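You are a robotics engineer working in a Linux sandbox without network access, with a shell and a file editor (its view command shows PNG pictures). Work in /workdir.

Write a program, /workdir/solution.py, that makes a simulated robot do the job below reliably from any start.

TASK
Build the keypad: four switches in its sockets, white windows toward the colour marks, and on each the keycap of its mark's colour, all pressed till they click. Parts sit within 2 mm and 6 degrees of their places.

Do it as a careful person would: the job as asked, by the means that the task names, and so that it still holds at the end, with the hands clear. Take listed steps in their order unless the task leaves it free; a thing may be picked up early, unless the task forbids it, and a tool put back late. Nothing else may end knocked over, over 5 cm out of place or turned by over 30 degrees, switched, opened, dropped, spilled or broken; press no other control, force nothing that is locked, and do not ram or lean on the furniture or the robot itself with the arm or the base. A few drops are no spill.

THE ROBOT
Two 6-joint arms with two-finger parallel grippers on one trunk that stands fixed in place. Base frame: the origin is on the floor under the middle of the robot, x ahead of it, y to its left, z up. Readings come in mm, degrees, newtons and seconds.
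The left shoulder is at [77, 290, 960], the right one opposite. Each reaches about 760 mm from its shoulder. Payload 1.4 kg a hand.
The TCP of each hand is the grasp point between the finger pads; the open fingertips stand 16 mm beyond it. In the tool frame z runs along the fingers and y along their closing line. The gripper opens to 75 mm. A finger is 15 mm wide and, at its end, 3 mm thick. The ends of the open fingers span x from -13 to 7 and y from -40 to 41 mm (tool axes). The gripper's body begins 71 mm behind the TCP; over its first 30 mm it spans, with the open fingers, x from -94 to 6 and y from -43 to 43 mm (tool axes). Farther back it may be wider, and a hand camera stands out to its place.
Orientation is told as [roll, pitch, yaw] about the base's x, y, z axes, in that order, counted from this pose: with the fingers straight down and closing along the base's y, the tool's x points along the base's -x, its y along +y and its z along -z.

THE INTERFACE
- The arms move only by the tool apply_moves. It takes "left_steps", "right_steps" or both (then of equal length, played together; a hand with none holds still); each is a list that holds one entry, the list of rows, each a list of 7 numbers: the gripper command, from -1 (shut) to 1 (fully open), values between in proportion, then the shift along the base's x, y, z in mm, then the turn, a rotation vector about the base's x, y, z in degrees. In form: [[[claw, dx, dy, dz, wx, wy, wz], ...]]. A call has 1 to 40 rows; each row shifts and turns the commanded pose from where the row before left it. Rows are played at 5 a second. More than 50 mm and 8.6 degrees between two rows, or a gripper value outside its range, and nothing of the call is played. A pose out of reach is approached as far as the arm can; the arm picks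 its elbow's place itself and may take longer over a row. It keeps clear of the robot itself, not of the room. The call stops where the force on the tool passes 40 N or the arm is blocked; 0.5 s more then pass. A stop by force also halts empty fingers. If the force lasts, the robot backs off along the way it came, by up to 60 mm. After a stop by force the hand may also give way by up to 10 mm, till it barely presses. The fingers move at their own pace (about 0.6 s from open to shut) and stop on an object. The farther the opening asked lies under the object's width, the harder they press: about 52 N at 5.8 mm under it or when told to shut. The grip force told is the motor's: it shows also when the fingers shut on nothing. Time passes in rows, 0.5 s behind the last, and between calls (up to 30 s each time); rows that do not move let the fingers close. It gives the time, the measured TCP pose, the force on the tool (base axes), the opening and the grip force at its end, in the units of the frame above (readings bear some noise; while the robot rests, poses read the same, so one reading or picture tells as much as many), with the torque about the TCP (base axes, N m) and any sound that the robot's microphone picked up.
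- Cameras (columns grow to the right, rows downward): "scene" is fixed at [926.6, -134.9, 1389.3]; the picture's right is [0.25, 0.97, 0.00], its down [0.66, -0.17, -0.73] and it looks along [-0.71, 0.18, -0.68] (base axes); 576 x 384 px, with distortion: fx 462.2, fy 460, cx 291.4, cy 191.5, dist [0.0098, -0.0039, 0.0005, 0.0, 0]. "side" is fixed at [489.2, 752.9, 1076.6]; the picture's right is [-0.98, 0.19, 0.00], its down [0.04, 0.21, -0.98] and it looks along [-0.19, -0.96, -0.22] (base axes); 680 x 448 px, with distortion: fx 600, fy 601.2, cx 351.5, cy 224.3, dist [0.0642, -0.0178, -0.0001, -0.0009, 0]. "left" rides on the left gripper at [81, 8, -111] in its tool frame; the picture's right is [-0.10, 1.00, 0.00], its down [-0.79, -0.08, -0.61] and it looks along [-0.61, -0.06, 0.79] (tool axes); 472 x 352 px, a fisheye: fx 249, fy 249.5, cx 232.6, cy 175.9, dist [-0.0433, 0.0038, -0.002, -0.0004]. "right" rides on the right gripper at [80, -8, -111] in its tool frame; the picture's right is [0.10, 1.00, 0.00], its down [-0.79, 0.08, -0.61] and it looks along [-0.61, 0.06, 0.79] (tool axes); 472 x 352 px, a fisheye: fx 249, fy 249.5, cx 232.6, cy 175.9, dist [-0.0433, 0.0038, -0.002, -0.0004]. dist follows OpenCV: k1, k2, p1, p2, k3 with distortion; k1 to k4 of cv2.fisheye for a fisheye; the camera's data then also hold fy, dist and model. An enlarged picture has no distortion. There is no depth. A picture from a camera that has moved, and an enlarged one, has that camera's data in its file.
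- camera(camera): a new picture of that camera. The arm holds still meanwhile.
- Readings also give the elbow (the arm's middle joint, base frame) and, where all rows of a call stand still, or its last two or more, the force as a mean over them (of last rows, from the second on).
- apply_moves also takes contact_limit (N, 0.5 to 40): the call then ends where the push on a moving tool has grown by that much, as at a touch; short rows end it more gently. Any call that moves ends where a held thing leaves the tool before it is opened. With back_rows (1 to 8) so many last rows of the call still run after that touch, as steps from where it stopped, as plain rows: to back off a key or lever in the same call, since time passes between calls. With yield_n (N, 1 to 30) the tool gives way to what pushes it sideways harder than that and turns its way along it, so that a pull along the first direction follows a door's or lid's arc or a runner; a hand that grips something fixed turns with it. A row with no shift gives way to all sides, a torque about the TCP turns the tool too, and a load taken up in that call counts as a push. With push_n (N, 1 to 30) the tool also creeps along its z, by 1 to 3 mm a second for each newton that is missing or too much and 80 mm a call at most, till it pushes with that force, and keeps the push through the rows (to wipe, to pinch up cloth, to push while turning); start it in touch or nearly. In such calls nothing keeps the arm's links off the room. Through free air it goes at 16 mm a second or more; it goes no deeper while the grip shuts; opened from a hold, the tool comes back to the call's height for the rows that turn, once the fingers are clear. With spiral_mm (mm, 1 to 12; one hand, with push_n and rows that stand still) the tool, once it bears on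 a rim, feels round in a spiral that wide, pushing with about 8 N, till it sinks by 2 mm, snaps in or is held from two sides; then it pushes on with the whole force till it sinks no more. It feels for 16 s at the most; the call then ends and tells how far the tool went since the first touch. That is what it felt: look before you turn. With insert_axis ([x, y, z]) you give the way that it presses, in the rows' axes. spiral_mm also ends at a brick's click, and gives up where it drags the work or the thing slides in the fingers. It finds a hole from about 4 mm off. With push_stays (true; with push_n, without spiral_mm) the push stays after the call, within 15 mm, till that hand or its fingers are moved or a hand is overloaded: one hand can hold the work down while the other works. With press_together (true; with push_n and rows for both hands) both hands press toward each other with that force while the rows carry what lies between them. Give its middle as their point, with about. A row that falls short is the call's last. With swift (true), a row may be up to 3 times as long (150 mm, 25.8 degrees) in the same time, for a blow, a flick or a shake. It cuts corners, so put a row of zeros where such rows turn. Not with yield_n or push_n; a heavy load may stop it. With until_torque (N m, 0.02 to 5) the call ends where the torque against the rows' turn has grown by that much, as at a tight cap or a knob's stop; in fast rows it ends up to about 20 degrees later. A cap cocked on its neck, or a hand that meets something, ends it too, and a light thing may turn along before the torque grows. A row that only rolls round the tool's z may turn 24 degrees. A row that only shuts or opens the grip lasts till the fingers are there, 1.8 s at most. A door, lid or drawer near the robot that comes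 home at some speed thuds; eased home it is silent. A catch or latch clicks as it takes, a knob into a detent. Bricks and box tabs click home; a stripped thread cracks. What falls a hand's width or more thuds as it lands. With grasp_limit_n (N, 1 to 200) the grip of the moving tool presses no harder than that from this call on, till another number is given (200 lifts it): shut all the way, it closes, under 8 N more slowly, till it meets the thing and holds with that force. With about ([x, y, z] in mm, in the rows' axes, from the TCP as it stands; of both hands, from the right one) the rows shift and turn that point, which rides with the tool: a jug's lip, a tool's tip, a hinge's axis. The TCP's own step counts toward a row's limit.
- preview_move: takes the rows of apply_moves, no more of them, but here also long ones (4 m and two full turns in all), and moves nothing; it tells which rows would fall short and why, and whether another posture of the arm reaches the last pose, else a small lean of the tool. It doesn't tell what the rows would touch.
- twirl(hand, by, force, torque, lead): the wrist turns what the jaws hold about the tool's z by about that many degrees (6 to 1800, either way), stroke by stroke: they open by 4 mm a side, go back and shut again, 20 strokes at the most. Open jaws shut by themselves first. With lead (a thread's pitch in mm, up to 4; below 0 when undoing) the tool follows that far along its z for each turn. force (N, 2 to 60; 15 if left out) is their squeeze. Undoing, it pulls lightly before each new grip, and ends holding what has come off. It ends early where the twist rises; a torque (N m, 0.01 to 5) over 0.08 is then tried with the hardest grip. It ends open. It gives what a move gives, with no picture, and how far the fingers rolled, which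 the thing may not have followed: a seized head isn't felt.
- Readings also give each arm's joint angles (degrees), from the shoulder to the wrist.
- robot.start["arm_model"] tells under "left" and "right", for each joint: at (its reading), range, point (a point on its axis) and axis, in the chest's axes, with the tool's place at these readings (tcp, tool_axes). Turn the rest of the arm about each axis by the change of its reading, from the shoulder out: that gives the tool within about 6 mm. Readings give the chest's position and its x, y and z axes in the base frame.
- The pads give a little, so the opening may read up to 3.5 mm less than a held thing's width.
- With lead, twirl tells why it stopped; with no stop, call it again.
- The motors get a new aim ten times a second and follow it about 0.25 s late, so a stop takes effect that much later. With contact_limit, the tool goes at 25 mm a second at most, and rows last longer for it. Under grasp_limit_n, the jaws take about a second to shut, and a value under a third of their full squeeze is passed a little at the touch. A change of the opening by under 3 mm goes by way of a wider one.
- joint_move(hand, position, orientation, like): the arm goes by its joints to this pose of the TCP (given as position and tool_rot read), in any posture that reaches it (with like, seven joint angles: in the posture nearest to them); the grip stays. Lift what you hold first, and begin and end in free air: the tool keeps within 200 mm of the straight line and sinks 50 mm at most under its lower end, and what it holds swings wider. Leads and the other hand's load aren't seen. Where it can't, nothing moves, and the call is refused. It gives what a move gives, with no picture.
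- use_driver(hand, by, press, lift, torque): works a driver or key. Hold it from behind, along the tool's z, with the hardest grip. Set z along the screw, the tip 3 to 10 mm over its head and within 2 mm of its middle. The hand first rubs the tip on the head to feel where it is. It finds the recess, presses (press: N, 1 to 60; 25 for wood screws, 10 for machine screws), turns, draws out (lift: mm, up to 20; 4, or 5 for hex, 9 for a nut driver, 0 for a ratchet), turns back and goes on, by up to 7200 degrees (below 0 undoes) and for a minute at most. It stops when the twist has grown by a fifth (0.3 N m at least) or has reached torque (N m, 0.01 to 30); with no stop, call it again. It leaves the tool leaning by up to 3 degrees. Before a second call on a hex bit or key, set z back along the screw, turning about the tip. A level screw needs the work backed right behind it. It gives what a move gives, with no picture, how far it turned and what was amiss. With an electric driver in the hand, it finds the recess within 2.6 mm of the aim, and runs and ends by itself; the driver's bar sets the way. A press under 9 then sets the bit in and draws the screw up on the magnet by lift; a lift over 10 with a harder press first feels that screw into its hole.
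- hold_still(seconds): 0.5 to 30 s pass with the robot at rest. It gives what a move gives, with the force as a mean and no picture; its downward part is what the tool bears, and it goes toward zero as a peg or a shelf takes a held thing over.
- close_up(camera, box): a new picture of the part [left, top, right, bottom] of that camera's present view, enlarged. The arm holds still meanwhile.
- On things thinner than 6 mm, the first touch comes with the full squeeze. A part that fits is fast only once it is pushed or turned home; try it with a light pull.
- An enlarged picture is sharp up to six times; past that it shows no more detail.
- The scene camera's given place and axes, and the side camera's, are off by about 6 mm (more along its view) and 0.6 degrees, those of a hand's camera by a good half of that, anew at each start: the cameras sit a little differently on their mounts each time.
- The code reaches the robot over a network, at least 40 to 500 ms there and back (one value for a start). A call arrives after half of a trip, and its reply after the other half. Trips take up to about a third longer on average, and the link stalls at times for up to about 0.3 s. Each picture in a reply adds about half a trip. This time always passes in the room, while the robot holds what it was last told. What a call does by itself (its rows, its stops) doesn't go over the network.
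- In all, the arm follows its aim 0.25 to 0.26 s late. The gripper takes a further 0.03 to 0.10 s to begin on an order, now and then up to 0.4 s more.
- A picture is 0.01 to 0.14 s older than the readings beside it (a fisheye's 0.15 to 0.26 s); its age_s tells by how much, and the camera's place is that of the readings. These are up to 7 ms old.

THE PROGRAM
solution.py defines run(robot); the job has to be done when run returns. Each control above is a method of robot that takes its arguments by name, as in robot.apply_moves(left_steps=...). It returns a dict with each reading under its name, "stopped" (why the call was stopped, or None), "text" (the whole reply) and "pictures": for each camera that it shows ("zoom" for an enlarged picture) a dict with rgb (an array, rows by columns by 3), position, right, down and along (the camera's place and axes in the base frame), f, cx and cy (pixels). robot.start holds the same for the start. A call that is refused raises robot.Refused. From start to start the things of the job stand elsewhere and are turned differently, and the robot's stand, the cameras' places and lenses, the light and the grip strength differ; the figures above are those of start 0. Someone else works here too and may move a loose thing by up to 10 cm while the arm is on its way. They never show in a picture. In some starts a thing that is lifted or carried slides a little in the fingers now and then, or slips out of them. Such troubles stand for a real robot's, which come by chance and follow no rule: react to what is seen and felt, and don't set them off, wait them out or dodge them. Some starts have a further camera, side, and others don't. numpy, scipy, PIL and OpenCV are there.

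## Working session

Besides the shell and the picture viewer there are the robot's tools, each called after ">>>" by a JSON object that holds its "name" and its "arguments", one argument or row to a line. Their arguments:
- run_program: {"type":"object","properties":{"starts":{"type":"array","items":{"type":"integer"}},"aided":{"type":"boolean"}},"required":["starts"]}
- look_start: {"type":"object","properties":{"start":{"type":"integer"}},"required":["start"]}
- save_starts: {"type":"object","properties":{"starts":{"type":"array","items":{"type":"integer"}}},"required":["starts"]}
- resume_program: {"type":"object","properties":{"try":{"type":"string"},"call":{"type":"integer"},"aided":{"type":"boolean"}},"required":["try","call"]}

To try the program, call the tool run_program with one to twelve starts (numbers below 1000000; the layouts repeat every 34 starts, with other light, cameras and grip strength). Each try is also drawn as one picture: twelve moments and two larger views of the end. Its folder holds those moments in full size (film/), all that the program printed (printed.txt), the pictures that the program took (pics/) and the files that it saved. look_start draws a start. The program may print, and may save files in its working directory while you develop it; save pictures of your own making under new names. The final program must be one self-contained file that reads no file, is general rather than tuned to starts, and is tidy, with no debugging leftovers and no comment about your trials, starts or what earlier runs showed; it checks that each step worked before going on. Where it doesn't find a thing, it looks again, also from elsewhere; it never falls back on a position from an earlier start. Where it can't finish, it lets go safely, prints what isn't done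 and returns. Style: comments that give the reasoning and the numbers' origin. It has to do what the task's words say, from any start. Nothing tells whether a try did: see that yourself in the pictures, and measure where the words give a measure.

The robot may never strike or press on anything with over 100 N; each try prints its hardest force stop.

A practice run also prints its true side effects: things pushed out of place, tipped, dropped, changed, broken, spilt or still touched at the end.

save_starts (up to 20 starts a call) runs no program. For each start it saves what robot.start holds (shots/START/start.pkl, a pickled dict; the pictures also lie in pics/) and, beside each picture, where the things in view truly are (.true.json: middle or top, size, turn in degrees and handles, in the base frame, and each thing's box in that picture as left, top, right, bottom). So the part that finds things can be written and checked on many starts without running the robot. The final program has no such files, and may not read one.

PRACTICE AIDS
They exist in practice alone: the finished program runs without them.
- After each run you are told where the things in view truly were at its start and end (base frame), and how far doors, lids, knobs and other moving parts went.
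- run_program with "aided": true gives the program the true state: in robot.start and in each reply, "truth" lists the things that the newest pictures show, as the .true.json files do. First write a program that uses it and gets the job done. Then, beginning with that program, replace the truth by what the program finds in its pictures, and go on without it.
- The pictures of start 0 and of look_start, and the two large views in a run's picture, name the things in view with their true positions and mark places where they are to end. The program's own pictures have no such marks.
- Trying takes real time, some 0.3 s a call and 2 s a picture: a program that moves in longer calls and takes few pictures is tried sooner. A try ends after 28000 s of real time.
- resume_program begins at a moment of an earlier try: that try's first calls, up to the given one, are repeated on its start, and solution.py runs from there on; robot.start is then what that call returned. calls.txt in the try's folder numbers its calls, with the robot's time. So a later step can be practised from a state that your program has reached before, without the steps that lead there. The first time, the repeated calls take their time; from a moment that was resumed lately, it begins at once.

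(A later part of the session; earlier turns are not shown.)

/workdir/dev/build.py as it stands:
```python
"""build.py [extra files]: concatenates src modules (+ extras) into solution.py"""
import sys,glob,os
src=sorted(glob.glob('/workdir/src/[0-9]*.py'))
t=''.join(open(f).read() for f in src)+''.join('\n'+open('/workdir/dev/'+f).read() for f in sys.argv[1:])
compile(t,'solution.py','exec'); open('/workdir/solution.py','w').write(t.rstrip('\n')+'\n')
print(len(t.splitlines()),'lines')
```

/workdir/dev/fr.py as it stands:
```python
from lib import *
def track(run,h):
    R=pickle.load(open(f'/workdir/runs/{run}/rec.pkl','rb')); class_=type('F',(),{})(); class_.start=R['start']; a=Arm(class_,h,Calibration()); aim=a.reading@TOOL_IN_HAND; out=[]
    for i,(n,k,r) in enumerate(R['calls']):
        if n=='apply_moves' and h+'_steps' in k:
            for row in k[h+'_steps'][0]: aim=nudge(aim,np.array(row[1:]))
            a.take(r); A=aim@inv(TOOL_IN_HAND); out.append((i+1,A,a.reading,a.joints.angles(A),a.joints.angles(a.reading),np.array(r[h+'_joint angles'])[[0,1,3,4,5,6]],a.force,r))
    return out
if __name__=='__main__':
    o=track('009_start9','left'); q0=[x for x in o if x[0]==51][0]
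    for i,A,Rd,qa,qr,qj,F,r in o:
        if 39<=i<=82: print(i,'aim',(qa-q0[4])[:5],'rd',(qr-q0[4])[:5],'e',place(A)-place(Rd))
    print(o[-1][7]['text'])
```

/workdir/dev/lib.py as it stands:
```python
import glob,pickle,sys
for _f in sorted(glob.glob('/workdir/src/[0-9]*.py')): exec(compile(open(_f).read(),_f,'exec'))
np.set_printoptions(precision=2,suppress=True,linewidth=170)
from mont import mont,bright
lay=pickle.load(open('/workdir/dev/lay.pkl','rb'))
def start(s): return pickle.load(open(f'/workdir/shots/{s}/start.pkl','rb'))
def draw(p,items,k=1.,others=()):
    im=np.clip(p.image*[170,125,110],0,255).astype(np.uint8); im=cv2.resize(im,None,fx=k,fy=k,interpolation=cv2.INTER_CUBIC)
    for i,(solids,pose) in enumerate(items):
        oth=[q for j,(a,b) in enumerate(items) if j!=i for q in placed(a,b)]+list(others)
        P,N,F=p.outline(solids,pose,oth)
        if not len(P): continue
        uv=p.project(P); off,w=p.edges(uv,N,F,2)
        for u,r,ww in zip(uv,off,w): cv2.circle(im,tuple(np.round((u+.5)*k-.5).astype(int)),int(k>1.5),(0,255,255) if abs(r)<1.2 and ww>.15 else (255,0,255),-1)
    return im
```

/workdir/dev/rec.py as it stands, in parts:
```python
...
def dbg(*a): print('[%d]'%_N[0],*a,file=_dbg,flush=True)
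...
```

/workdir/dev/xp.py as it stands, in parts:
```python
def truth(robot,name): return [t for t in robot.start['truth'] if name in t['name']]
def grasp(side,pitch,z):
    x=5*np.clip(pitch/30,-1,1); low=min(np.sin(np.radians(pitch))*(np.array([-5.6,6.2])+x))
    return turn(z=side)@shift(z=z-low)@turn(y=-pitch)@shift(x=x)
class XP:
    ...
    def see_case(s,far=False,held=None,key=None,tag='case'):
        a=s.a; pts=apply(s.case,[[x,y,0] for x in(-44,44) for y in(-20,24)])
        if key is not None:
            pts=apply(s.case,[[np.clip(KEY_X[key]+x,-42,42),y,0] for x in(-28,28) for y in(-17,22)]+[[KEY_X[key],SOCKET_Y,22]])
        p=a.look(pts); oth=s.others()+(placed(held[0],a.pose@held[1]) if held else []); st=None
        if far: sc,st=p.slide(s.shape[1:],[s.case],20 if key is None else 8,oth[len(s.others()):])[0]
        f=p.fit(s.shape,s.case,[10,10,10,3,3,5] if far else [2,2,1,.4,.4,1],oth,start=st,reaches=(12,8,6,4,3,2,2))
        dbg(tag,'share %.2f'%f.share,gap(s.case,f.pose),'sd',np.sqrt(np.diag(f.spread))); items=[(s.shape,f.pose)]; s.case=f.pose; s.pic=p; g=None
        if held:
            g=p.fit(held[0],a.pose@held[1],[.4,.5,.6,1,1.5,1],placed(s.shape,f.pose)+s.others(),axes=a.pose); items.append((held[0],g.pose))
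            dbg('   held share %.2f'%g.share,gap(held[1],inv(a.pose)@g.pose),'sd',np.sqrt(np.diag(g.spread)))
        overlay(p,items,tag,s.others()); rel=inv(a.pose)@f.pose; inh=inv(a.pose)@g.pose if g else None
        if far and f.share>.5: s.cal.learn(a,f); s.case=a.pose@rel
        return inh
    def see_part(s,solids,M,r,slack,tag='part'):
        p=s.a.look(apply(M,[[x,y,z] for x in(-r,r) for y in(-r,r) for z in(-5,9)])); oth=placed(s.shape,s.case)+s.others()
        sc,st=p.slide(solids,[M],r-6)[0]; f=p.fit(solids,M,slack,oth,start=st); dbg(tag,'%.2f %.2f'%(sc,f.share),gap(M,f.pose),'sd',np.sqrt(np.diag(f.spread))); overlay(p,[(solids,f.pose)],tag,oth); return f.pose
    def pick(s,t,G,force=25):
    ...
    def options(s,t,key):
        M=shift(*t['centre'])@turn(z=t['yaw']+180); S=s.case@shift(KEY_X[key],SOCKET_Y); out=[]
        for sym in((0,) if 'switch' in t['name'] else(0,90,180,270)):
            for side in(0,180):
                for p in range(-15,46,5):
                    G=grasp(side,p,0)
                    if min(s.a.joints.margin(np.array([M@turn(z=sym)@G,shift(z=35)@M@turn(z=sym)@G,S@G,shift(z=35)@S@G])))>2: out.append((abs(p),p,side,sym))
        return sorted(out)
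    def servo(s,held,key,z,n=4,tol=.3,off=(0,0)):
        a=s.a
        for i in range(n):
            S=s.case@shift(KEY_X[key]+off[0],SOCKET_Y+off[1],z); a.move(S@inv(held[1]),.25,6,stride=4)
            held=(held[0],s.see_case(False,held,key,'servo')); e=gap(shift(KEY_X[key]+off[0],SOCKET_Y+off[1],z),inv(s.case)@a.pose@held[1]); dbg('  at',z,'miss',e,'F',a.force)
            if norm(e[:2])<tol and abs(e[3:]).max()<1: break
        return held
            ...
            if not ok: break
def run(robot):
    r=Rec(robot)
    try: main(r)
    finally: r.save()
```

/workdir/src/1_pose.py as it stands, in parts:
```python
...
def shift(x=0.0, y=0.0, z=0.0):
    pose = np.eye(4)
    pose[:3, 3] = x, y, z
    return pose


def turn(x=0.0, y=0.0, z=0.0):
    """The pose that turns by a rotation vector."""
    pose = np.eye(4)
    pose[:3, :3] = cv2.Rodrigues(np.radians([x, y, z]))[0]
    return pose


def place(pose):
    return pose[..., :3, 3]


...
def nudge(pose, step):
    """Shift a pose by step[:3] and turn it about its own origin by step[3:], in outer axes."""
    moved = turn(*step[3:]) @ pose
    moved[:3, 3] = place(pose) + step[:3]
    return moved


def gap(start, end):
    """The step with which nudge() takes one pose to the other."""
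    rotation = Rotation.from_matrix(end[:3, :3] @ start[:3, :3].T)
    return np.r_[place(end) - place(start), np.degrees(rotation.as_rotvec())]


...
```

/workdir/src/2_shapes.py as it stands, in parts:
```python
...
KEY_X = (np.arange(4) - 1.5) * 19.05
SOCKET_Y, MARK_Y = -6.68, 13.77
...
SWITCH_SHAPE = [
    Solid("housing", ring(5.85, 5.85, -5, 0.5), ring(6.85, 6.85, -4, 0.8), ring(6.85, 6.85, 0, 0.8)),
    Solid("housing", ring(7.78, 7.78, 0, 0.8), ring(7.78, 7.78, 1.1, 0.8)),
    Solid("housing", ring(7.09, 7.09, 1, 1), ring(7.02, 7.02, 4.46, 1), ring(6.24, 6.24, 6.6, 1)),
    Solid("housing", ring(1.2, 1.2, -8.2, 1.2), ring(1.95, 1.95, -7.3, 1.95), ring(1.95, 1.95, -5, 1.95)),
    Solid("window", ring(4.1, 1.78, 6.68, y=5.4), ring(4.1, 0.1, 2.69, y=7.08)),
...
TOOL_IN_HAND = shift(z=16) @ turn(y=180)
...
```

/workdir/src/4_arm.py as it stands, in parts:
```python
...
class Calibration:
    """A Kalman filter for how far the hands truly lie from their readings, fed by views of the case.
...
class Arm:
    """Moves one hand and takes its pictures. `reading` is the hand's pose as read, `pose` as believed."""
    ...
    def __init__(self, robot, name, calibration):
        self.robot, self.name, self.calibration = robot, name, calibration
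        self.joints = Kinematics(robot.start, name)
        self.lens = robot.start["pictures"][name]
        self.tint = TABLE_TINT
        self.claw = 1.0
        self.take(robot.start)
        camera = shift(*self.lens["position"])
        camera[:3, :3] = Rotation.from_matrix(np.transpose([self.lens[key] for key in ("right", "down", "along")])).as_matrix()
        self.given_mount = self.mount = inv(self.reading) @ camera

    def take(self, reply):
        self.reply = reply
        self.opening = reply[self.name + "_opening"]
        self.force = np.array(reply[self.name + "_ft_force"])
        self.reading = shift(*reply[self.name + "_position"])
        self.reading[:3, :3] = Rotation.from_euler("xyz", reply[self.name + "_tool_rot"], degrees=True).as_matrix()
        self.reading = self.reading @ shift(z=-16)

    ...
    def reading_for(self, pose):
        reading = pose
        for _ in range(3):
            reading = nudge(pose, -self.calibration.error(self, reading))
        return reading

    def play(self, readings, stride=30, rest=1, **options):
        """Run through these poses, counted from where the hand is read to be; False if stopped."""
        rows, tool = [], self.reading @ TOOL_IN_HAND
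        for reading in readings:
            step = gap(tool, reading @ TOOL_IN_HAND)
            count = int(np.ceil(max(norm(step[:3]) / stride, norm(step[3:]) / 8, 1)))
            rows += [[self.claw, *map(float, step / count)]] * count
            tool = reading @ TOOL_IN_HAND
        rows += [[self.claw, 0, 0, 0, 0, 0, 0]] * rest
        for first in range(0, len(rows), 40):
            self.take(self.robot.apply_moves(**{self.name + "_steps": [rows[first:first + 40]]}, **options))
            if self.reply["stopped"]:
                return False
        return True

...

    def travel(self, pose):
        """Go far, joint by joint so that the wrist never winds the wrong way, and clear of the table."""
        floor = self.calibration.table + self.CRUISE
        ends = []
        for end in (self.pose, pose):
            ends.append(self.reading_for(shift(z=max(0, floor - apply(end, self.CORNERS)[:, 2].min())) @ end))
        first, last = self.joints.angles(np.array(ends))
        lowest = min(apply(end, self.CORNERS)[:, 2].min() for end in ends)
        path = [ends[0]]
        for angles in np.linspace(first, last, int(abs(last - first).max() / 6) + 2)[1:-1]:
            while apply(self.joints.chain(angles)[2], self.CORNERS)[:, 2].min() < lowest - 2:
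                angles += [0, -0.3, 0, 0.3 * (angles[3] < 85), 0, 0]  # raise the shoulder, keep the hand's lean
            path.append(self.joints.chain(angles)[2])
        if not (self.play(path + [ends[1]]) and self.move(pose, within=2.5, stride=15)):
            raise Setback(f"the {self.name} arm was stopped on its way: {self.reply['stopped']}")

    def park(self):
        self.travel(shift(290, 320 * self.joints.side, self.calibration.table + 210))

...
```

```bash
cd /workdir/dev; sed -i "s/if n=='apply_moves' and h+'_steps' in k:/if n=='hold_still' or n=='apply_moves' and h+'_steps' in k:/; s/for row in k\[h+'_steps'\]\[0\]/for row in k.get(h+'_steps',[[]])[0]/" fr.py; cat > t.py <<'E'
from fr import *
o=track('010_start9','left'); np.set_printoptions(precision=1)
E=np.array([place(x[1])-place(x[2]) for x in o]); idx=[x[0] for x in o]; print(idx[:4],len(o))
n=77
for base in (2,81):
    i=base
    for k in range(7):
        print(' '.join(str(e) for e in E[i:i+7])); i+=7
    for k in range(4):
        print('desc',' '.join(str(e) for e in E[i:i+7])); i+=7
E
python3 t.py
```

```text
[3, 4, 5, 6] 158
[-0.2 -0.6 -1.5] [-0.4 -0.5 -1.6] [-0.4 -0.4 -1.6] [-0.4 -0.4 -1.6] [-0.4 -0.4 -1.6] [-0.4 -0.4 -1.6] [-0.4 -0.4 -1.6]
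[-0.9 -0.3 -1.2] [-0.9 -0.3 -1.2] [-0.9 -0.2 -1.2] [-0.9 -0.2 -1.2] [-0.8 -0.2 -1.2] [-0.8 -0.2 -1.2] [-0.8 -0.2 -1.2]
[ 0.   0.3 -0.8] [-0.1  0.3 -1. ] [-0.2  0.3 -1. ] [-0.2  0.3 -1. ] [-0.2  0.3 -1. ] [-0.2  0.3 -1. ] [-0.2  0.3 -1. ]
[-0.7 -0.7  0.7] [-0.2 -0.9  0.8] [ 0.1 -0.8  0.6] [ 0.1 -0.8  0.6] [ 0.1 -0.8  0.6] [ 0.1 -0.8  0.6] [ 0.1 -0.7  0.5]
[ 0.2 -0.5  1. ] [ 0.7 -0.7  0.8] [ 0.7 -0.7  0.8] [ 0.7 -0.7  0.8] [ 0.7 -0.7  0.8] [ 0.7 -0.7  0.8] [ 0.7 -0.7  0.8]
[0.6 0.1 1. ] [0.6 0.1 1. ] [0.6 0.1 1. ] [0.6 0.2 1. ] [0.6 0.2 1. ] [0.7 0.2 1. ] [0.7 0.2 1. ]
[1.1 0.6 0.6] [1.1 0.6 0.7] [1.1 0.5 0.7] [1.2 0.5 0.7] [1.2 0.5 0.7] [1.2 0.5 0.7] [1.1 0.5 0.7]
desc [ 0.9 -0.6  1. ] [ 0.9 -0.3 -0. ] [ 0.3  0.1 -2.3] [ 1.  -0.1 -0.5] [ 1.  -0.2 -1.2] [ 0.9  0.6 -1.1] [ 1.5 -0.4 -0.3]
desc [1.  0.2 1.4] [ 0.8  0.2 -0.4] [ 0.5 -0.2 -0.4] [ 0.5  0.3 -0.7] [ 0.7  0.2 -0.3] [ 0.1  0.3 -1. ] [ 0.8  0.4 -1.9]
desc [ 1.1  0.3 -0. ] [ 0.7  0.2 -0.2] [ 1.6 -0.3  0.3] [ 0.6 -0.1 -0.6] [ 0.1  0.2 -1.5] [-0.1  0.1 -1.6] [ 1.6 -0.  -0.1]
desc [1.  1.1 1. ] [ 1.1  0.  -0.5] [ 0.7  0.3 -1.8] [ 1.2  0.1 -0.4] [ 0.6  0.5 -1.2] [ 0.4  0.1 -1.1] [ 0.7  0.4 -0.6]
[ 0.2 -0.   1.2] [ 0.2 -0.   1.2] [ 0.1 -0.   1.2] [0.1 0.1 1.1] [0.3 0.3 1. ] [0.3 0.3 1. ] [0.3 0.3 0.9]
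[0.8 0.3 0.4] [0.7 0.3 0.5] [0.7 0.3 0.4] [0.7 0.4 0.4] [0.6 0.4 0.4] [0.6 0.4 0.3] [0.6 0.4 0.3]
[-0.8  2.6 -1.5] [-0.7  2.6 -1.4] [-0.7  2.6 -1.4] [-0.7  2.5 -1.3] [-0.7  2.5 -1.3] [-0.7  2.5 -1.3] [-0.7  2.5 -1.3]
[ 0.2  0.1 -0.1] [ 0.5 -0.1  0.2] [ 0.5 -0.1  0.2] [ 0.6 -0.1  0.2] [ 0.6 -0.1  0.1] [ 0.6 -0.1  0.1] [ 0.6 -0.1  0.1]
[ 0.4  0.3 -0.1] [ 0.9 -0.   0.3] [ 0.9 -0.   0.3] [ 0.9 -0.   0.3] [ 0.9 -0.   0.3] [ 0.9 -0.   0.3] [ 0.9 -0.   0.2]
[ 1.2 -0.7  0.1] [ 1.3 -0.7  0.2] [ 1.3 -0.7  0.1] [ 1.3 -0.7  0.1] [ 1.3 -0.7  0.1] [ 1.3 -0.7  0.1] [ 1.3 -0.7  0.1]
[1.5 0.2 0.3] [1.7 0.1 0.5] [1.7 0.1 0.5] [1.7 0.1 0.5] [1.7 0.1 0.5] [1.7 0.1 0.5] [1.7 0.1 0.5]
desc [0.2 0.1 1.6] [ 0.4  0.5 -0.2] [ 0.3  0.6 -0.6] [ 0.4  0.1 -1.4] [ 0.6 -0.  -2.2] [ 0.6  0.2 -2.3] [ 0.7  0.3 -1.7]
desc [0.8 0.2 1.1] [ 1.   0.4 -0.5] [ 0.7 -0.  -1.5] [ 0.6  0.4 -1. ] [-0.1 -0.  -1.3] [ 0.5 -0.1 -1.1] [ 0.   0.3 -1.2]
desc [ 0.6 -0.1  2.3] [ 0.5 -0.7  0.2] [ 0.9 -0.1 -0.2] [ 0.8 -0.7 -1.4] [ 0.6 -0.2 -2. ] [ 1.  -0.1 -2.4] [ 1.   0.2 -1.1]
desc [1.1 0.1 0.5] [ 0.   0.3 -1.2] [ 1.3 -0.6 -0.9] [ 0.1  0.5 -1.7] [ 0.4  0.5 -2. ] [ 1.2 -0.1 -0.9] [ 0.5  0.1 -1.7]
```

```bash
cd /workdir/src; python3 - <<'E'
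t=open('4_arm.py').read()
a=t.index('    def play(');b=t.index('    def travel(')
t=t[:a]+'''    def play(self, readings, trim=0.5, stride=30, rest=1, **options):
        """Run through poses given as readings; False if the robot stopped short.

        Friction leaves the joints about 1 mm behind, with half as much scatter. The share `trim`
        of what the last move missed is made up on the way; all of it at once would overshoot.
        """
        miss = gap(self.reading, self.goal)
        tool = nudge(self.reading, (1 - trim) * miss) @ TOOL_IN_HAND
        rows = []
        for self.goal in readings or [self.goal]:
            step = gap(tool, self.goal @ TOOL_IN_HAND)
            count = int(np.ceil(max(norm(step[:3]) / stride, norm(step[3:]) / 8, 1)))
            rows += [[self.claw, *map(float, step / count)]] * count
            tool = self.goal @ TOOL_IN_HAND
        rows += [[self.claw, 0, 0, 0, 0, 0, 0]] * rest
        for first in range(0, len(rows), 40):
            self.take(self.robot.apply_moves(**{self.name + "_steps": [rows[first:first + 40]]}, **options))
            if self.reply["stopped"]:
                self.goal = self.reading
                return False
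        return True

    def set_opening(self, millimetres, **options):
        self.claw = min(1.0, millimetres / 37.5 - 1)
        self.play([], trim=0, rest=6 if options else 3, **options)

    def move(self, pose, within=1.0, tries=5, **options):
        """Go straight to a pose, and trim till the reading is that near."""
        goal = self.reading_for(pose)
        for _ in range(tries):
            if not self.play([goal], **options):
                return False
            if norm(gap(self.reading, goal)[:3]) < within:
                break
        return True

'''+t[b:]
t=t.replace("        self.take(robot.start)\n","        self.take(robot.start)\n        self.goal = self.reading\n")
t=t.replace("        self.opening = reply[","        self.heard += [reply[\"heard\"]] if reply.get(\"heard\") else []\n        self.opening = reply[")
t=t.replace("        self.claw = 1.0\n","        self.claw, self.heard = 1.0, []\n")
open('4_arm.py','w').write(t)
t=open('../dev/xp.py').read()
t=t.replace("dbg(tag,'share %.2f'%f.share,gap(s.case,f.pose),'sd',np.sqrt(np.diag(f.spread))); items","s.dc=gap(s.case,f.pose)[:3]; s.sh='%.2f'%f.share; items")
t=t.replace("""dbg('   held share %.2f'%g.share,gap(held[1],inv(a.pose)@g.pose),'sd',np.sqrt(np.diag(g.spread)))""","s.sh+=' %.2f'%g.share; s.rel=inv(f.pose)@g.pose")
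t=t.replace(",'sd',np.sqrt(np.diag(f.spread))); overlay","); overlay")
a=t.index('    def servo');b=t.index('def run(')
t=t[:a]+'''    def state(s,held,key,tag):
        h=s.see_case(False,held,key,tag); e=gap(shift(KEY_X[key],SOCKET_Y),s.rel); dbg(tag,s.sh,'at',e.round(1),'dcase',s.dc.round(1),'dheld',gap(held[1],h)[:3].round(1),'Fz',s.a.force[2]); return (held[0],h),e
    def goto(s,held,key,z,off=(0,0),**k):
        a=s.a; S=s.case@shift(KEY_X[key]+off[0],SOCKET_Y+off[1],z); a.play([a.reading_for(S@inv(held[1]))],stride=3,**k)
    def servo(s,held,key,zs,off=(0,0),tol=.4,n=4):
        for z in list(zs)+[zs[-1]]*n:
            s.goto(held,key,z,off,rest=4); held,e=s.state(held,key,'servo')
            if z==zs[-1] and norm(e[:2]-off)<tol: break
        return held
    def down(s,n,dz,tag,**k):
        a=s.a; r0=a.reading; o=[]
        for i in range(n):
            ok=a.play([shift(z=-dz)@a.goal],trim=0,**k); o.append('%.1f:%.0f'%(gap(r0,a.reading)[2],a.force[2])+('*' if a.reply.get('heard') else ''))
            if not ok: break
        dbg(tag,' '.join(o))
    def seat(s,so,key,z):
        s.see_case(True,None,key,'after'); S=s.see_part(so,s.case@shift(KEY_X[key],SOCKET_Y,z),12,[1,1,2,3,3,2],'seat'); dbg('SEAT',gap(shift(KEY_X[key],SOCKET_Y),inv(s.case)@S))
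'''+t[b:]
open('../dev/xp.py','w').write(t)
E
cd ../dev; cat > e7.py <<'E'
def main(robot):
    x=XP(robot,'left'); a=x.a; key=1
    t=min([t for t in truth(robot,'key switch') if x.options(t,key)],key=lambda t:x.options(t,key)[0]); o=x.options(t,key)[0]; dbg(o)
    held=x.pick(t,grasp(o[2],o[1],-1.8)); K=shift(KEY_X[key],SOCKET_Y)
    a.travel(x.case@K@shift(z=24)@inv(held[1])); held=(held[0],x.see_case(True,held,key))
    for off in((1.2,0),(0,1.2),(-2,0),(0,-2),(0,0)):
        dbg('OFF',off); held=x.servo(held,key,(12,9,6.5),off,.5,2); x.down(4,2,'down'); a.play([],trim=0,rest=2); held,e=x.state(held,key,'in')
        if off!=(0,0): a.play([shift(z=16)@a.goal],trim=0,stride=4)
    a.set_opening(22); a.play([shift(z=24)@a.goal],trim=0,stride=6); x.seat(SWITCH_SHAPE,key,1)
    a.set_opening(0); G=inv(held[1]); a.move(x.case@K@shift(z=17)@G,.7)
    x.down(8,2,'press'); a.play([shift(z=26)@a.goal],trim=0,stride=6); a.set_opening(40); x.seat(SWITCH_SHAPE,key,0); x.fixed=[(SWITCH_SHAPE,K)]
    t=truth(robot,'blue keycap')[0]; o=x.options(t,key)[0]; dbg(o); t=dict(t,yaw=t['yaw']+o[3])
    held=x.pick(t,grasp(o[2],o[1],1.0))
    a.travel(x.case@K@shift(z=30)@inv(held[1])); held=(held[0],x.see_case(True,held,key))
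    held=x.servo(held,key,(19,16,13),(0,0),.4,3)
    for i in range(5):
        x.down(2,1.5,'down'); a.play([],trim=0,rest=2); held,e=x.state(held,key,'in')
    a.set_opening(25); a.play([shift(z=26)@a.goal],trim=0,stride=6); x.seat(held[0],key,6)
    a.set_opening(0); G=inv(held[1]); a.move(x.case@K@shift(z=22)@G,.7)
    x.down(10,2,'press'); a.play([shift(z=30)@a.goal],trim=0,stride=6); a.set_opening(40); x.seat(held[0],key,6)
    for cam in ('side','scene'):
        if cam in robot.start['pictures']:
            p=robot.start['pictures'][cam]; q=np.array([p['right'],p['down'],p['along']])@(place(x.case)+[0,0,5]-p['position']); u=q[:2]/q[2]*p['f']+[p['cx'],p['cy']]
            robot.close_up(camera=cam,box=[int(v) for v in(*(u-[45,30]),*(u+[45,30]))])
E
python3 build.py rec.py xp.py e7.py
```

```text
725 lines
```

>>> {"name": "run_program", "arguments": {
  "starts": [9],
  "aided": true
}}

```text
start 9: the program ran to its end; ended at 282 s after 237 calls; force stops 0; side effects: none; picture: runs/011_start9/film.png
truly, at the start (base frame, mm): keypad case middle [516.0, 49.0, 759.0], turned -80.0 degrees; key switch middle [342.0, -21.0, 759.0], turned -36.0 degrees; key switch middle [394.0, -129.0, 759.0], turned 85.0 degrees; key switch middle [392.0, -72.0, 759.0], turned -38.0 degrees; key switch middle [395.0, -21.0, 759.0], turned -58.0 degrees; green keycap middle [349.0, -63.0, 755.0], turned 3.0 degrees; red keycap middle [347.0, 104.0, 755.0], turned 94.0 degrees; blue keycap middle [538.0, -72.0, 755.0], turned -117.0 degrees; yellow keycap middle [359.0, 61.0, 755.0], turned 27.0 degrees; switch holder middle [453.0, -55.0, 754.0], turned -90.0 degrees; red circuit board middle [615.0, 130.0, 753.0], turned -90.0 degrees; parts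 tray middle [612.0, -105.0, 758.0], turned -90.0 degrees; antistatic brush middle [598.0, 26.0, 758.0], turned -82.0 degrees; heat key middle [687.0, -84.0, 770.0], slid to -0.0 (shut 0.0, open 2.0)
truly, at the end (base frame, mm): keypad case middle [516.0, 49.0, 759.0], turned -80.0 degrees; key switch middle [525.0, 41.0, 769.0], turned -80.0 degrees; key switch middle [394.0, -129.0, 759.0], turned 85.0 degrees; key switch middle [392.0, -72.0, 759.0], turned -38.0 degrees; key switch middle [395.0, -21.0, 759.0], turned -58.0 degrees; green keycap middle [349.0, -63.0, 755.0], turned 3.0 degrees; red keycap middle [347.0, 104.0, 755.0], turned 94.0 degrees; blue keycap middle [525.0, 41.0, 779.0], turned -172.0 degrees; yellow keycap middle [359.0, 61.0, 755.0], turned 27.0 degrees; antistatic brush middle [598.0, 26.0, 758.0], turned -82.0 degrees; switch holder middle [453.0, -55.0, 754.0], turned -90.0 degrees; red circuit board middle [615.0, 130.0, 753.0], turned -90.0 degrees; parts tray middle [612.0, -105.0, 758.0], turned -90.0 degrees; heat key middle [687.0, -84.0, 770.0], slid to -0.0 (shut 0.0, open 2.0); screen warmer middle [763.0, 0.0, 761.0], turned -90.0 degrees; top pedestal drawer middle [573.0, 90.0, 503.0], slid to 0.0 (shut 0.0, open 455.0)
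truly, parts that move: heat key slides from 0 (shut) to 2 (open) mm: -0 at the start, -0 to -0 on the way, -0 at the end; top pedestal drawer slides from 0 (shut) to 455 (open) mm: 0 at the start, 0 to 0 on the way, 0 at the end
```

```bash
cd /workdir/runs/011_start9; cut -c1-150 dbg.txt | sed 's/  */ /g'
```

```text
[6] fingers True [-0.14 -1.41 2.12 -0.04 -0.2 0.43]
[17] (20, 20, 180, 0)
[21] part 0.82 0.92 [ 3.79 2.79 -3.61 0.26 -0.26 0.2 ]
[24] part 0.84 0.92 [ 0.03 -0.5 0.22 -0.03 -0.01 -0.14]
[28] part 0.86 0.93 [ 0.24 -0.14 0.43 -0.04 -0.05 0.17]
[28] grasp miss [ 0.4 -0.16 0.76 -0.16 -0. 0.2 ] F [-1.7 3.1 0.3]
[35] part 0.87 0.94 [ 0.29 0.32 0.07 -0.04 0.03 -0.06]
[35] grasp miss [-0.23 0.2 0.49 0.12 0.16 -0.19] F [-0.3 0.2 -1.3]
[36] opening 14.4 24.9 F [ 2.3 -2. 0.4]
[37] held 0.83 0.85 [-1.06 0.81 -2. -0.31 -0.07 -0.07]
[37] in hand [-1.95 0.03 -1.41 -0.22 -0.23 0.01] vs plan [-2.06 0.06 -0.84 -0.28 -0.03 -0.17] 14.4
[39] held 0.81 0.86 [-1.53 1.18 -1.6 -0.12 0.28 -0.14]
[39] in hand [-2.36 0.06 -0.84 -0.29 0.16 -0.04] vs plan [-2.47 0.1 -0.26 -0.35 0.36 -0.22] 14.4
[42] OFF (1.2, 0)
[44] servo 0.91 0.84 at [ 1.3 0.7 12. 0.3 0.4 -0.1] dcase [-0.2 -0.2 0. ] dheld [ 0. -0. -0.1] Fz -0.4
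[46] servo 0.91 0.84 at [ 1.2 0.9 8.6 -0.1 0.2 0. ] dcase [-0.1 -0.2 -0.1] dheld [ 0. 0. -0.1] Fz -0.1
[48] servo 0.92 0.77 at [-0. -0.2 7.1 -0.1 0.1 -0.1] dcase [ 0.2 0.3 -0.1] dheld [ 0. -0. -0.1] Fz -0.3
[50] servo 0.88 0.80 at [ 0.9 1. 4.9 0. 0. -0. ] dcase [-0.2 -0.2 0.6] dheld [-0.1 0.1 0.3] Fz 0.0
[52] servo 0.90 0.81 at [-0.1 -0.1 7.4 0.1 0.3 -0.2] dcase [ 0.5 0.6 -0.4] dheld [ 0.1 -0. -0.1] Fz 0.0
[56] down -1.1:2 -2.7:1 -5.3:1 -6.8:3
[58] in 0.91 0.84 at [ 0.4 -0.3 1. -0.1 0.2 -0.1] dcase [-0.4 -0. -0.3] dheld [-0.2 -0. 0.1] Fz 3.3
[59] OFF (0, 1.2)
[61] servo 0.93 0.86 at [ 1.2 1.1 11.8 0. -0. -0.2] dcase [-0. -0.1 0.9] dheld [0. 0. 0.] Fz 0.5
[63] servo 0.92 0.84 at [ 1. 1.2 10.6 -0. -0.1 -0.1] dcase [-0.3 -0.7 -0.8] dheld [ 0. -0. -0.1] Fz 0.1
[65] servo 0.91 0.83 at [-0.7 1.4 8.5 -0.2 0. -0.2] dcase [-0.1 -0. -0.2] dheld [ 0. -0. -0.1] Fz 1.0
[67] servo 0.91 0.78 at [-0. 2.3 6. -0.2 -0.1 -0.1] dcase [0.7 0.7 0.6] dheld [-0. 0.1 0.1] Fz 0.1
[69] servo 0.91 0.83 at [-1.3 0.8 7. -0.3 0. 0.1] dcase [ 0.2 0.9 -0.4] dheld [-0. -0. -0.] Fz 0.6
[73] down -0.7:0 -2.1:4 -2.6:4 -3.0:6
[75] in 0.91 0.79 at [-2.4 -0.3 4.9 -0.3 0.4 0.1] dcase [-0.6 -0.5 -0.9] dheld [ 0.1 -0. -0. ] Fz 5.4
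[76] OFF (-2, 0)
[78] servo 0.93 0.86 at [-2.3 -0.9 11.4 0.1 0. -0.1] dcase [ 0.3 -0.7 0.8] dheld [ 0.1 -0.1 -0.3] Fz 1.1
[80] servo 0.92 0.86 at [-2.4 -0.3 9.6 0.2 0.1 -0.1] dcase [-0.4 -0.5 0. ] dheld [ 0.1 -0. -0.1] Fz 1.2
[82] servo 0.90 0.81 at [-1.6 0.9 5.2 -0. 0. 0.4] dcase [0.6 0.5 0.6] dheld [0. 0.1 0.1] Fz 1.4
[84] servo 0.90 0.80 at [-1.6 0.8 5.4 -0.1 0. 0.5] dcase [0.2 0.4 0.1] dheld [-0. 0. 0.1] Fz -0.1
[86] servo 0.91 0.85 at [-2.3 -0.3 7.7 0. -0. -0.4] dcase [-0.1 0.8 -0.6] dheld [-0. -0. 0.1] Fz 0.5
[90] down -1.3:1 -2.6:3 -3.0:2 -3.4:5
[92] in 0.91 0.80 at [-2.7 -0.9 5. 0.2 0.1 -0.5] dcase [ 0.1 -0.2 -0.8] dheld [-0. -0.1 -0.2] Fz 4.7
[93] OFF (0, -2)
[95] servo 0.92 0.84 at [-0.4 0. 10.6 0. -0.1 -0.1] dcase [0.7 0.7 1.8] dheld [-0. 0.1 0.2] Fz -0.4
[97] servo 0.92 0.86 at [-0.6 -2.9 12.4 -0.3 0.1 0.1] dcase [-0.4 0.1 -1. ] dheld [-0. -0.1 -0.1] Fz -0.2
[99] servo 0.93 0.78 at [-0.3 -2.4 7.4 -0.2 0. 0.1] dcase [ 0.1 -0.4 -0. ] dheld [ 0.1 0.1 -0. ] Fz 0.6
[103] down -1.5:2 -2.6:4 -3.0:6 -3.7:7
[105] in 0.91 0.78 at [-0.7 -3.4 4.7 -1.5 0.4 0.3] dcase [-0.4 0.5 -1. ] dheld [ 0. -0. -0.] Fz 6.7
[106] OFF (0, 0)
[108] servo 0.93 0.90 at [ 1.4 0.3 10.1 -0.1 -0.2 -0.1] dcase [ 0.5 -0.4 1.6] dheld [-0. -0. -0.1] Fz -0.5
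[110] servo 0.92 0.92 at [ 0.4 -1. 11.1 -0.1 -0. -0.4] dcase [ 0.1 0.1 -0.6] dheld [ 0. -0. 0.] Fz -0.5
[112] servo 0.92 0.80 at [ 0.1 -0.7 5.8 0.5 -0.1 -0.2] dcase [-0.4 -0.6 0.5] dheld [-0. 0. 0.1] Fz -0.1
[114] servo 0.91 0.82 at [-0.3 -1.2 7.7 -0.2 0.3 0.3] dcase [-0.1 0.4 -0.4] dheld [-0.1 0.1 0.2] Fz 1.0
[116] servo 0.91 0.88 at [ 0.2 -0.5 7.3 0. 0.2 0.1] dcase [-0.1 -0.4 -0.5] dheld [ 0.1 -0.1 -0.3] Fz -0.4
[120] down -1.5:1 -5.3:1 -5.5:1 -6.2:3
[122] in 0.91 0.81 at [ 0.3 -0.3 1.3 0. 0.1 0.3] dcase [0.2 0.6 0.1] dheld [-0.1 0.1 0.3] Fz 1.9
[126] seat 0.41 0.95 [-0.29 0.28 0.2 0.35 -0.89 0.49]
[126] SEAT [ 0.32 0.24 1.2 -0.94 -0.2 0.49]
[135] HEARD snap
[140] press -2.7:0 -5.1:-0 -6.8:-1* -7.3:-0 -7.9:2 -8.4:7 -8.8:7 -9.4:10
[144] seat 0.33 0.98 [-0.07 0.07 0.17 0.39 -0.65 0.32]
[144] SEAT [ 0.09 0.05 0.17 -0.71 -0.28 0.32]
[144] (30, 30, 180, 90)
[150] part 0.81 0.94 [ 5.55 2.83 0.7 -0.39 -0.9 0.16]
[156] part 1.01 0.92 [-1.01 -0.28 -0.07 0.16 -0.17 0.02]
[158] part 0.87 0.75 [-0.28 -1.35 0.56 -0.29 -0.3 -0.13]
[158] grasp miss [-0.17 -1.7 0.64 -0.34 -0.36 -0.28] F [ 5.9 -4. -0.1]
[165] part 0.88 0.77 [-0.43 -0.16 0.33 0.03 -0.03 -0.13]
[165] grasp miss [-0.22 -0.1 0.79 0.15 0.16 -0.11] F [ 5.9 -4.4 0.4]
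[172] part 0.88 0.79 [ 0.47 0.58 -0.64 -0.01 0.12 0.29]
[172] grasp miss [ 0.01 1.28 -1.72 0.2 0.03 0.38] F [-4.8 3.4 0. ]
[173] opening 17.0 21.2 F [ 5.2 -2.6 0.1]
[174] held 0.74 0.85 [ 0.34 -1.33 2.37 0.05 -0.36 0.7 ]
[174] in hand [ 2.02 -1.02 1.55 0.54 -0.29 0.49] vs plan [ 0.62 0.11 0.39 0.88 -0.18 0.73] 17.0
[176] held 0.73 0.83 [ 0.46 -1.36 2.3 0.03 -0.48 0.91]
[176] in hand [ 2.08 -0.98 1.43 0.68 -0.41 0.65] vs plan [ 0.69 0.14 0.27 1.02 -0.29 0.89] 17.0
[181] servo 0.93 0.91 at [-0.6 -0.5 20.5 0.2 0.3 -0.6] dcase [-0.1 -0.2 -0.1] dheld [ 0.1 -0.1 -0.1] Fz 0.3
[183] servo 0.93 0.93 at [-0.8 -0.6 17.4 0.3 0.8 -0.4] dcase [-0.3 -0.2 0.3] dheld [ 0. -0. 0.] Fz 1.1
[185] servo 0.94 0.75 at [ 0.4 0.5 12.4 0.1 -1.4 0.3] dcase [-0.2 -0.9 0.3] dheld [-0.1 0.1 -0.2] Fz -0.8
[187] servo 0.81 0.72 at [-1.5 1.7 11.9 0. -0.5 0.1] dcase [1.1 2. 0. ] dheld [-0.1 -0. 0.1] Fz -1.1
[189] servo 0.93 0.74 at [-0.5 0.4 12.5 -0. -0.4 0.2] dcase [-0. 0. 0.] dheld [ 0.1 0. -0.1] Fz -0.5
[191] servo 0.93 0.77 at [ 0.5 0.2 12.4 0. 0.1 -0. ] dcase [0.2 0.2 0.2] dheld [0. 0. 0.1] Fz -0.9
[193] down -0.7:-0 -1.6:0
[195] in 0.93 0.72 at [ 0.2 -0.3 11.2 -0.3 0.3 0.3] dcase [-0.4 -0.6 -0.4] dheld [0. 0.1 0. ] Fz 1.0
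[197] down -0.7:2 -1.6:1
[199] in 0.93 0.64 at [-0.8 0. 9.6 -0.8 0.5 0.5] dcase [ 0.3 0.6 -0.1] dheld [ 0. 0.1 -0.1] Fz 1.0
[201] down -2.1:2 -2.6:2
[203] in 0.93 0.74 at [-1.3 -0.3 7.5 -1.2 0.7 0.9] dcase [-0.2 0.3 -0.4] dheld [ 0.1 0.1 -0. ] Fz 4.3
[205] down -0.5:4 -0.8:7
[207] in 0.92 0.75 at [-1.5 -0.3 7.3 -0.9 1.3 0.9] dcase [-0.4 -0.3 -0.7] dheld [ 0. -0. -0.1] Fz 7.4
[209] down -0.2:8 -0.5:10
[211] in 0.92 0.73 at [-1.4 -0.3 7.3 -1. 1.2 1. ] dcase [-0.5 -0.8 -0.6] dheld [ 0. -0.1 -0.2] Fz 9.3
[215] seat 0.84 0.95 [-0.34 -0.49 1.92 -1.24 -1.14 -1.83]
[215] SEAT [-0.43 0.42 7.92 -0.9 1.43 -1.82]
[229] HEARD snap
[231] press -0.5:0 -2.9:0 -4.7:1 -5.6:1 -5.8:4 -6.1:5 -6.8:7 -8.4:10* -8.6:12 -9.1:14
[235] seat 0.93 0.95 [-0.09 -0.45 0.76 -1.21 -1.22 -1.49]
[235] SEAT [-0.43 0.17 6.76 -0.98 1.41 -1.49]
```

```bash
cd /workdir/dev; cat > t.py <<'E'
from fr import *
o=track('011_start9','left'); np.set_printoptions(precision=1)
for lo,hi in((25,38),(157,175),(60,73)):
    p0=[x for x in o if x[0]>=lo][0]
    for i,A,Rd,qa,qr,qj,F,r in o:
        if lo<=i<=hi: print(i,r['clock'],'aim',place(A)-place(p0[1]),'rd',place(Rd)-place(p0[1]),'q',qj,'qa',qa[:5].round(2).tolist(),'F',F)
E
python3 t.py | sed 's/  */ /g'
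```

```text
25 39.4 aim [0. 0. 0.] rd [ 0.2 -0.1 1.6] q [ 48.7 38.5 102. 20.4 93. 12.9] qa [48.77, 38.96, 101.69, 20.45, 93.15] F [-0.2 -0.8 1.4]
26 40.5 aim [ 0.2 -0.1 -0.3] rd [ 0.2 -0.2 0.6] q [ 48.7 39. 101.4 20.9 93.1 12.9] qa [48.76, 39.15, 101.39, 20.75, 93.14] F [-2.4 2.2 1.4]
27 41.6 aim [ 0.3 -0.1 -0.1] rd [ 0.3 -0.2 0.7] q [ 48.7 39. 101.4 20.9 93.1 12.9] qa [48.72, 39.12, 101.39, 20.75, 93.08] F [-1.7 3.1 0.3]
29 43.1 aim [ 0.6 -0.2 0.5] rd [ 0.3 -0.2 0.7] q [ 48.7 39. 101.4 20.9 93.1 12.9] qa [48.69, 39.04, 101.38, 20.75, 93.09] F [-1.6 1.4 0.3]
30 44.2 aim [ 0.8 -0.3 0.9] rd [ 0.7 -0. 0.6] q [ 48.6 38.9 101.7 20.5 93.1 12.9] qa [48.65, 38.98, 101.39, 20.74, 93.06] F [-2.4 2.1 -0.5]
31 45.4 aim [ 0.8 -0.5 1.3] rd [ 0.7 -0.1 0.7] q [ 48.6 38.9 101.7 20.5 93. 12.9] qa [48.66, 38.98, 101.26, 20.92, 93.06] F [-1.3 -0.3 -0.8]
32 46.5 aim [ 0.8 -0.6 1.7] rd [ 0.2 -0.3 1. ] q [ 48.7 38.8 101.7 20.6 93.1 13.2] qa [48.66, 38.98, 101.15, 21.09, 93.05] F [ 0.4 -0.5 -0.5]
33 47.6 aim [ 1.1 -0.6 1.9] rd [ 0.2 -0.4 1. ] q [ 48.7 38.8 101.7 20.6 93.1 13.2] qa [48.64, 39.02, 101.0, 21.25, 93.04] F [ 0.4 -0.5 -1.8]
34 48.7 aim [ 1.3 -0.6 2.1] rd [ 1.3 -0.2 1. ] q [ 48.6 38.8 101.6 20.6 93.1 13.2] qa [48.62, 39.06, 100.86, 21.41, 93.03] F [-0.3 0.2 -1.3]
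36 51.6 aim [ 1.3 -0.6 2.1] rd [ 2.2 -0.7 3. ] q [ 48.6 38.8 101.2 21.1 93.2 13.2] qa [48.62, 39.06, 100.86, 21.41, 93.03] F [ 2.3 -2. 0.4]
38 53.7 aim [ 2.5 -0.8 28.3] rd [ 2.6 -1.7 26.6] q [48.6 36.2 99.2 25.8 93.2 13.1] qa [48.53, 35.97, 99.19, 26.03, 93.06] F [ 0.7 -0.4 -1.3]
157 193.3 aim [0. 0. 0.] rd [-0.1 0.1 -0.1] q [38.4 72.5 40.5 37.4 94.8 11.1] qa [38.47, 72.68, 40.13, 37.6, 94.95] F [ 5.9 -4. -0.1]
159 194.8 aim [-0.2 -1.6 0.6] rd [ 0.1 -1.2 -0. ] q [38.6 71.9 41.9 36.1 95. 11.1] qa [38.57, 72.13, 41.25, 36.56, 94.86] F [ 4.5 -3.9 1.2]
160 195.9 aim [-0.3 -1.8 0.9] rd [ 0.5 -0.8 -0. ] q [38.5 71.9 41.9 36.1 94.9 10.8] qa [38.55, 72.16, 41.13, 36.69, 94.68] F [ 4.3 -3.8 -0.2]
161 197.0 aim [-0.7 -2.2 1.2] rd [ 0.5 -2.2 1.6] q [38.5 72.3 40.6 37. 94.7 11. ] qa [38.56, 72.19, 40.98, 36.84, 94.57] F [-4.8 3.1 -0.1]
162 198.1 aim [-1.1 -1.9 0.6] rd [ 0.1 -1.1 0.4] q [38.5 72.2 41.2 36.7 94.7 11. ] qa [38.55, 72.01, 41.46, 36.54, 94.53] F [ 5.7 -4.8 -0.1]
163 199.2 aim [-1.3 -2.2 0.7] rd [-0. -1.1 0.2] q [38.5 72.2 41.2 36.7 94.7 11. ] qa [38.58, 71.85, 41.8, 36.26, 94.53] F [ 4.7 -4.2 -1.2]
164 200.3 aim [-1.4 -2.5 0.8] rd [-0.4 -1.7 0.1] q [38.6 71.4 42.9 35.4 94.7 11. ] qa [38.61, 71.71, 42.09, 36.02, 94.52] F [ 5.9 -4.4 0.4]
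166 201.8 aim [-1.7 -2.6 1.4] rd [-0.4 -1.6 0.6] q [38.6 71.4 42.8 35.5 94.7 11. ] qa [38.64, 71.75, 41.83, 36.33, 94.5] F [ 3. -2.6 -0.1]
167 202.9 aim [-1.9 -2.7 1.6] rd [-0.5 -1.6 0.5] q [38.6 71.4 42.8 35.5 94.7 11. ] qa [38.65, 71.91, 41.44, 36.67, 94.49] F [ 3.4 -2.6 -0.2]
168 204.0 aim [-2. -2.8 1.8] rd [-1. -2.5 1.8] q [38.6 71.9 41.4 36.7 94.4 10.8] qa [38.66, 71.98, 41.23, 36.86, 94.48] F [-6. 3.6 -0.1]
169 205.1 aim [-1.8 -2.4 1.3] rd [-1.1 -1.4 0.3] q [38.5 71.7 42.1 36.2 94.4 10.8] qa [38.66, 71.84, 41.66, 36.49, 94.6] F [ 5. -4.2 -0.7]
170 206.2 aim [-1.5 -2.6 1.6] rd [-0.3 -2.5 1.8] q [38.5 71.9 41.5 36.5 94.4 10.8] qa [38.69, 71.81, 41.68, 36.43, 94.73] F [-6.1 5.3 0.4]
171 207.4 aim [-1.7 -2.2 1.1] rd [-0.2 -2.5 1.9] q [38.5 71.9 41.5 36.4 94.4 10.8] qa [38.72, 71.75, 41.92, 36.28, 94.86] F [-4.8 3.4 0. ]
173 210.2 aim [-1.7 -2.2 1.1] rd [-0.9 -1.7 0. ] q [38.6 71.6 42.5 35.8 94.7 10.8] qa [38.72, 71.75, 41.92, 36.28, 94.86] F [ 5.2 -2.6 0.1]
175 212.3 aim [-1.6 -2.1 25.8] rd [-1. -1.7 23.1] q [38.6 70.2 39.9 39.8 94.6 10.8] qa [38.69, 70.11, 39.53, 40.29, 94.83] F [ 1.6 -2.1 -1. ]
60 81.1 aim [0. 0. 0.] rd [-0.2 0.9 -1. ] q [ 27.3 65.6 44.5 59.1 72.6 -50.5] qa [27.54, 65.59, 44.22, 59.2, 72.98] F [ 2.9 -1.6 0.5]
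62 83.3 aim [ 0. -0.6 -2.5] rd [-0.6 0.1 -2.9] q [ 27.4 65.6 44.8 58.8 72.6 -50.5] qa [27.59, 65.82, 44.36, 58.81, 72.97] F [ 2.2 -1.2 0.1]
64 85.8 aim [-0.1 -1.4 -6.2] rd [-0.6 -1.6 -5.2] q [ 27.6 65.8 44.9 58.3 72.6 -50.4] qa [27.64, 66.1, 44.64, 58.22, 72.88] F [0. 0.5 1. ]
66 88.0 aim [-0.1 -1. -7.2] rd [-1. -0.5 -7.2] q [ 27.5 65.8 45.5 57.9 72.6 -50.4] qa [27.59, 66.21, 44.67, 58.15, 72.85] F [ 2.3 -1.6 0.1]
68 90.2 aim [ 0.7 -0.6 -6.7] rd [ 1. -0.5 -6.7] q [ 27.4 66.1 44.7 58.1 72.6 -50.1] qa [27.48, 66.58, 43.84, 58.71, 72.76] F [-5.3 2.1 0.6]
70 91.8 aim [ 0.7 -0.6 -8.7] rd [ 0.2 -0.9 -7.4] q [ 27.4 66.1 44.9 58. 72.6 -50.1] qa [27.48, 66.68, 44.09, 58.35, 72.76] F [-0.3 0. 0.4]
71 92.9 aim [ 0.7 -0.6 -10.7] rd [ 0.8 -0.8 -8.8] q [ 27.4 66.2 45. 57.8 72.6 -50.1] qa [27.48, 66.79, 44.34, 58.0, 72.76] F [ 4.9 -1.9 3.6]
72 94.0 aim [ 0.7 -0.6 -12.7] rd [ 1. -1.1 -9.3] q [ 27.4 66.3 44.9 57.7 72.6 -50.1] qa [27.48, 66.9, 44.58, 57.65, 72.76] F [-3.6 1.1 3.9]
73 95.1 aim [ 0.7 -0.6 -14.7] rd [ 1.1 -1.6 -9.7] q [ 27.5 66.5 44.8 57.6 72.6 -50. ] qa [27.48, 67.02, 44.8, 57.3, 72.76] F [-4.9 2.2 6. ]
```

```bash
cd /workdir/dev; cat > e8.py <<'E'
def main(robot):
    cal=Calibration(); a=Arm(robot,'left',cal); Arm(robot,'right',cal).park(); rng=np.random.default_rng(0); np.set_printoptions(precision=1)
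    for base in (shift(520,45,800)@turn(z=-80)@turn(y=-20),shift(420,50,800)@turn(z=-10),shift(535,-70,800)@turn(z=-30)@turn(y=-32)):
        a.travel(base); B=a.goal
        for H,stride in((12,2),(12,4),(12,12),(6,3),(20,7)):
            E=[]
            for k in range(6):
                g=shift(*rng.normal(0,.7,3))@B
                a.play([shift(z=H)@g],trim=0,stride=6,rest=1); a.play([g],trim=0,stride=stride,rest=3); E.append(gap(g,a.reading)[:3])
            dbg(H,stride,'mean',np.mean(E,0),'sd',np.std(E,0,ddof=1).round(2).tolist())
E
python3 build.py rec.py xp.py e8.py
```

```text
711 lines
```

>>> {"name": "run_program", "arguments": {
  "starts": [9]
}}

```text
start 9: the program ran to its end; ended at 321 s after 188 calls; force stops 0; side effects: none; picture: runs/012_start9/film.png
truly, at the start (base frame, mm): keypad case middle [516.0, 49.0, 759.0], turned -80.0 degrees; key switch middle [342.0, -21.0, 759.0], turned -36.0 degrees; key switch middle [394.0, -129.0, 759.0], turned 85.0 degrees; key switch middle [392.0, -72.0, 759.0], turned -38.0 degrees; key switch middle [395.0, -21.0, 759.0], turned -58.0 degrees; green keycap middle [349.0, -63.0, 755.0], turned 3.0 degrees; red keycap middle [347.0, 104.0, 755.0], turned 94.0 degrees; blue keycap middle [538.0, -72.0, 755.0], turned -117.0 degrees; yellow keycap middle [359.0, 61.0, 755.0], turned 27.0 degrees; switch holder middle [453.0, -55.0, 754.0], turned -90.0 degrees; red circuit board middle [615.0, 130.0, 753.0], turned -90.0 degrees; parts tray middle [612.0, -105.0, 758.0], turned -90.0 degrees; antistatic brush middle [598.0, 26.0, 758.0], turned -82.0 degrees; heat key middle [687.0, -84.0, 770.0], slid to -0.0 (shut 0.0, open 2.0)
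truly, at the end (base frame, mm): keypad case middle [516.0, 49.0, 759.0], turned -80.0 degrees; key switch middle [342.0, -21.0, 759.0], turned -36.0 degrees; key switch middle [394.0, -129.0, 759.0], turned 85.0 degrees; key switch middle [392.0, -72.0, 759.0], turned -38.0 degrees; key switch middle [395.0, -21.0, 759.0], turned -58.0 degrees; green keycap middle [349.0, -63.0, 755.0], turned 3.0 degrees; red keycap middle [347.0, 104.0, 755.0], turned 94.0 degrees; blue keycap middle [538.0, -72.0, 755.0], turned -117.0 degrees; yellow keycap middle [359.0, 61.0, 755.0], turned 27.0 degrees; switch holder middle [453.0, -55.0, 754.0], turned -90.0 degrees; parts tray middle [612.0, -105.0, 758.0], turned -90.0 degrees; antistatic brush middle [598.0, 26.0, 758.0], turned -82.0 degrees; heat key middle [687.0, -84.0, 770.0], slid to -0.0 (shut 0.0, open 2.0); red circuit board middle [615.0, 130.0, 753.0], turned -90.0 degrees; screen warmer middle [763.0, 0.0, 761.0], turned -90.0 degrees; top pedestal drawer middle [573.0, 90.0, 503.0], slid to 0.0 (shut 0.0, open 455.0)
truly, parts that move: heat key slides from 0 (shut) to 2 (open) mm: -0 at the start, -0 to -0 on the way, -0 at the end; top pedestal drawer slides from 0 (shut) to 455 (open) mm: 0 at the start, 0 to 0 on the way, 0 at the end
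```

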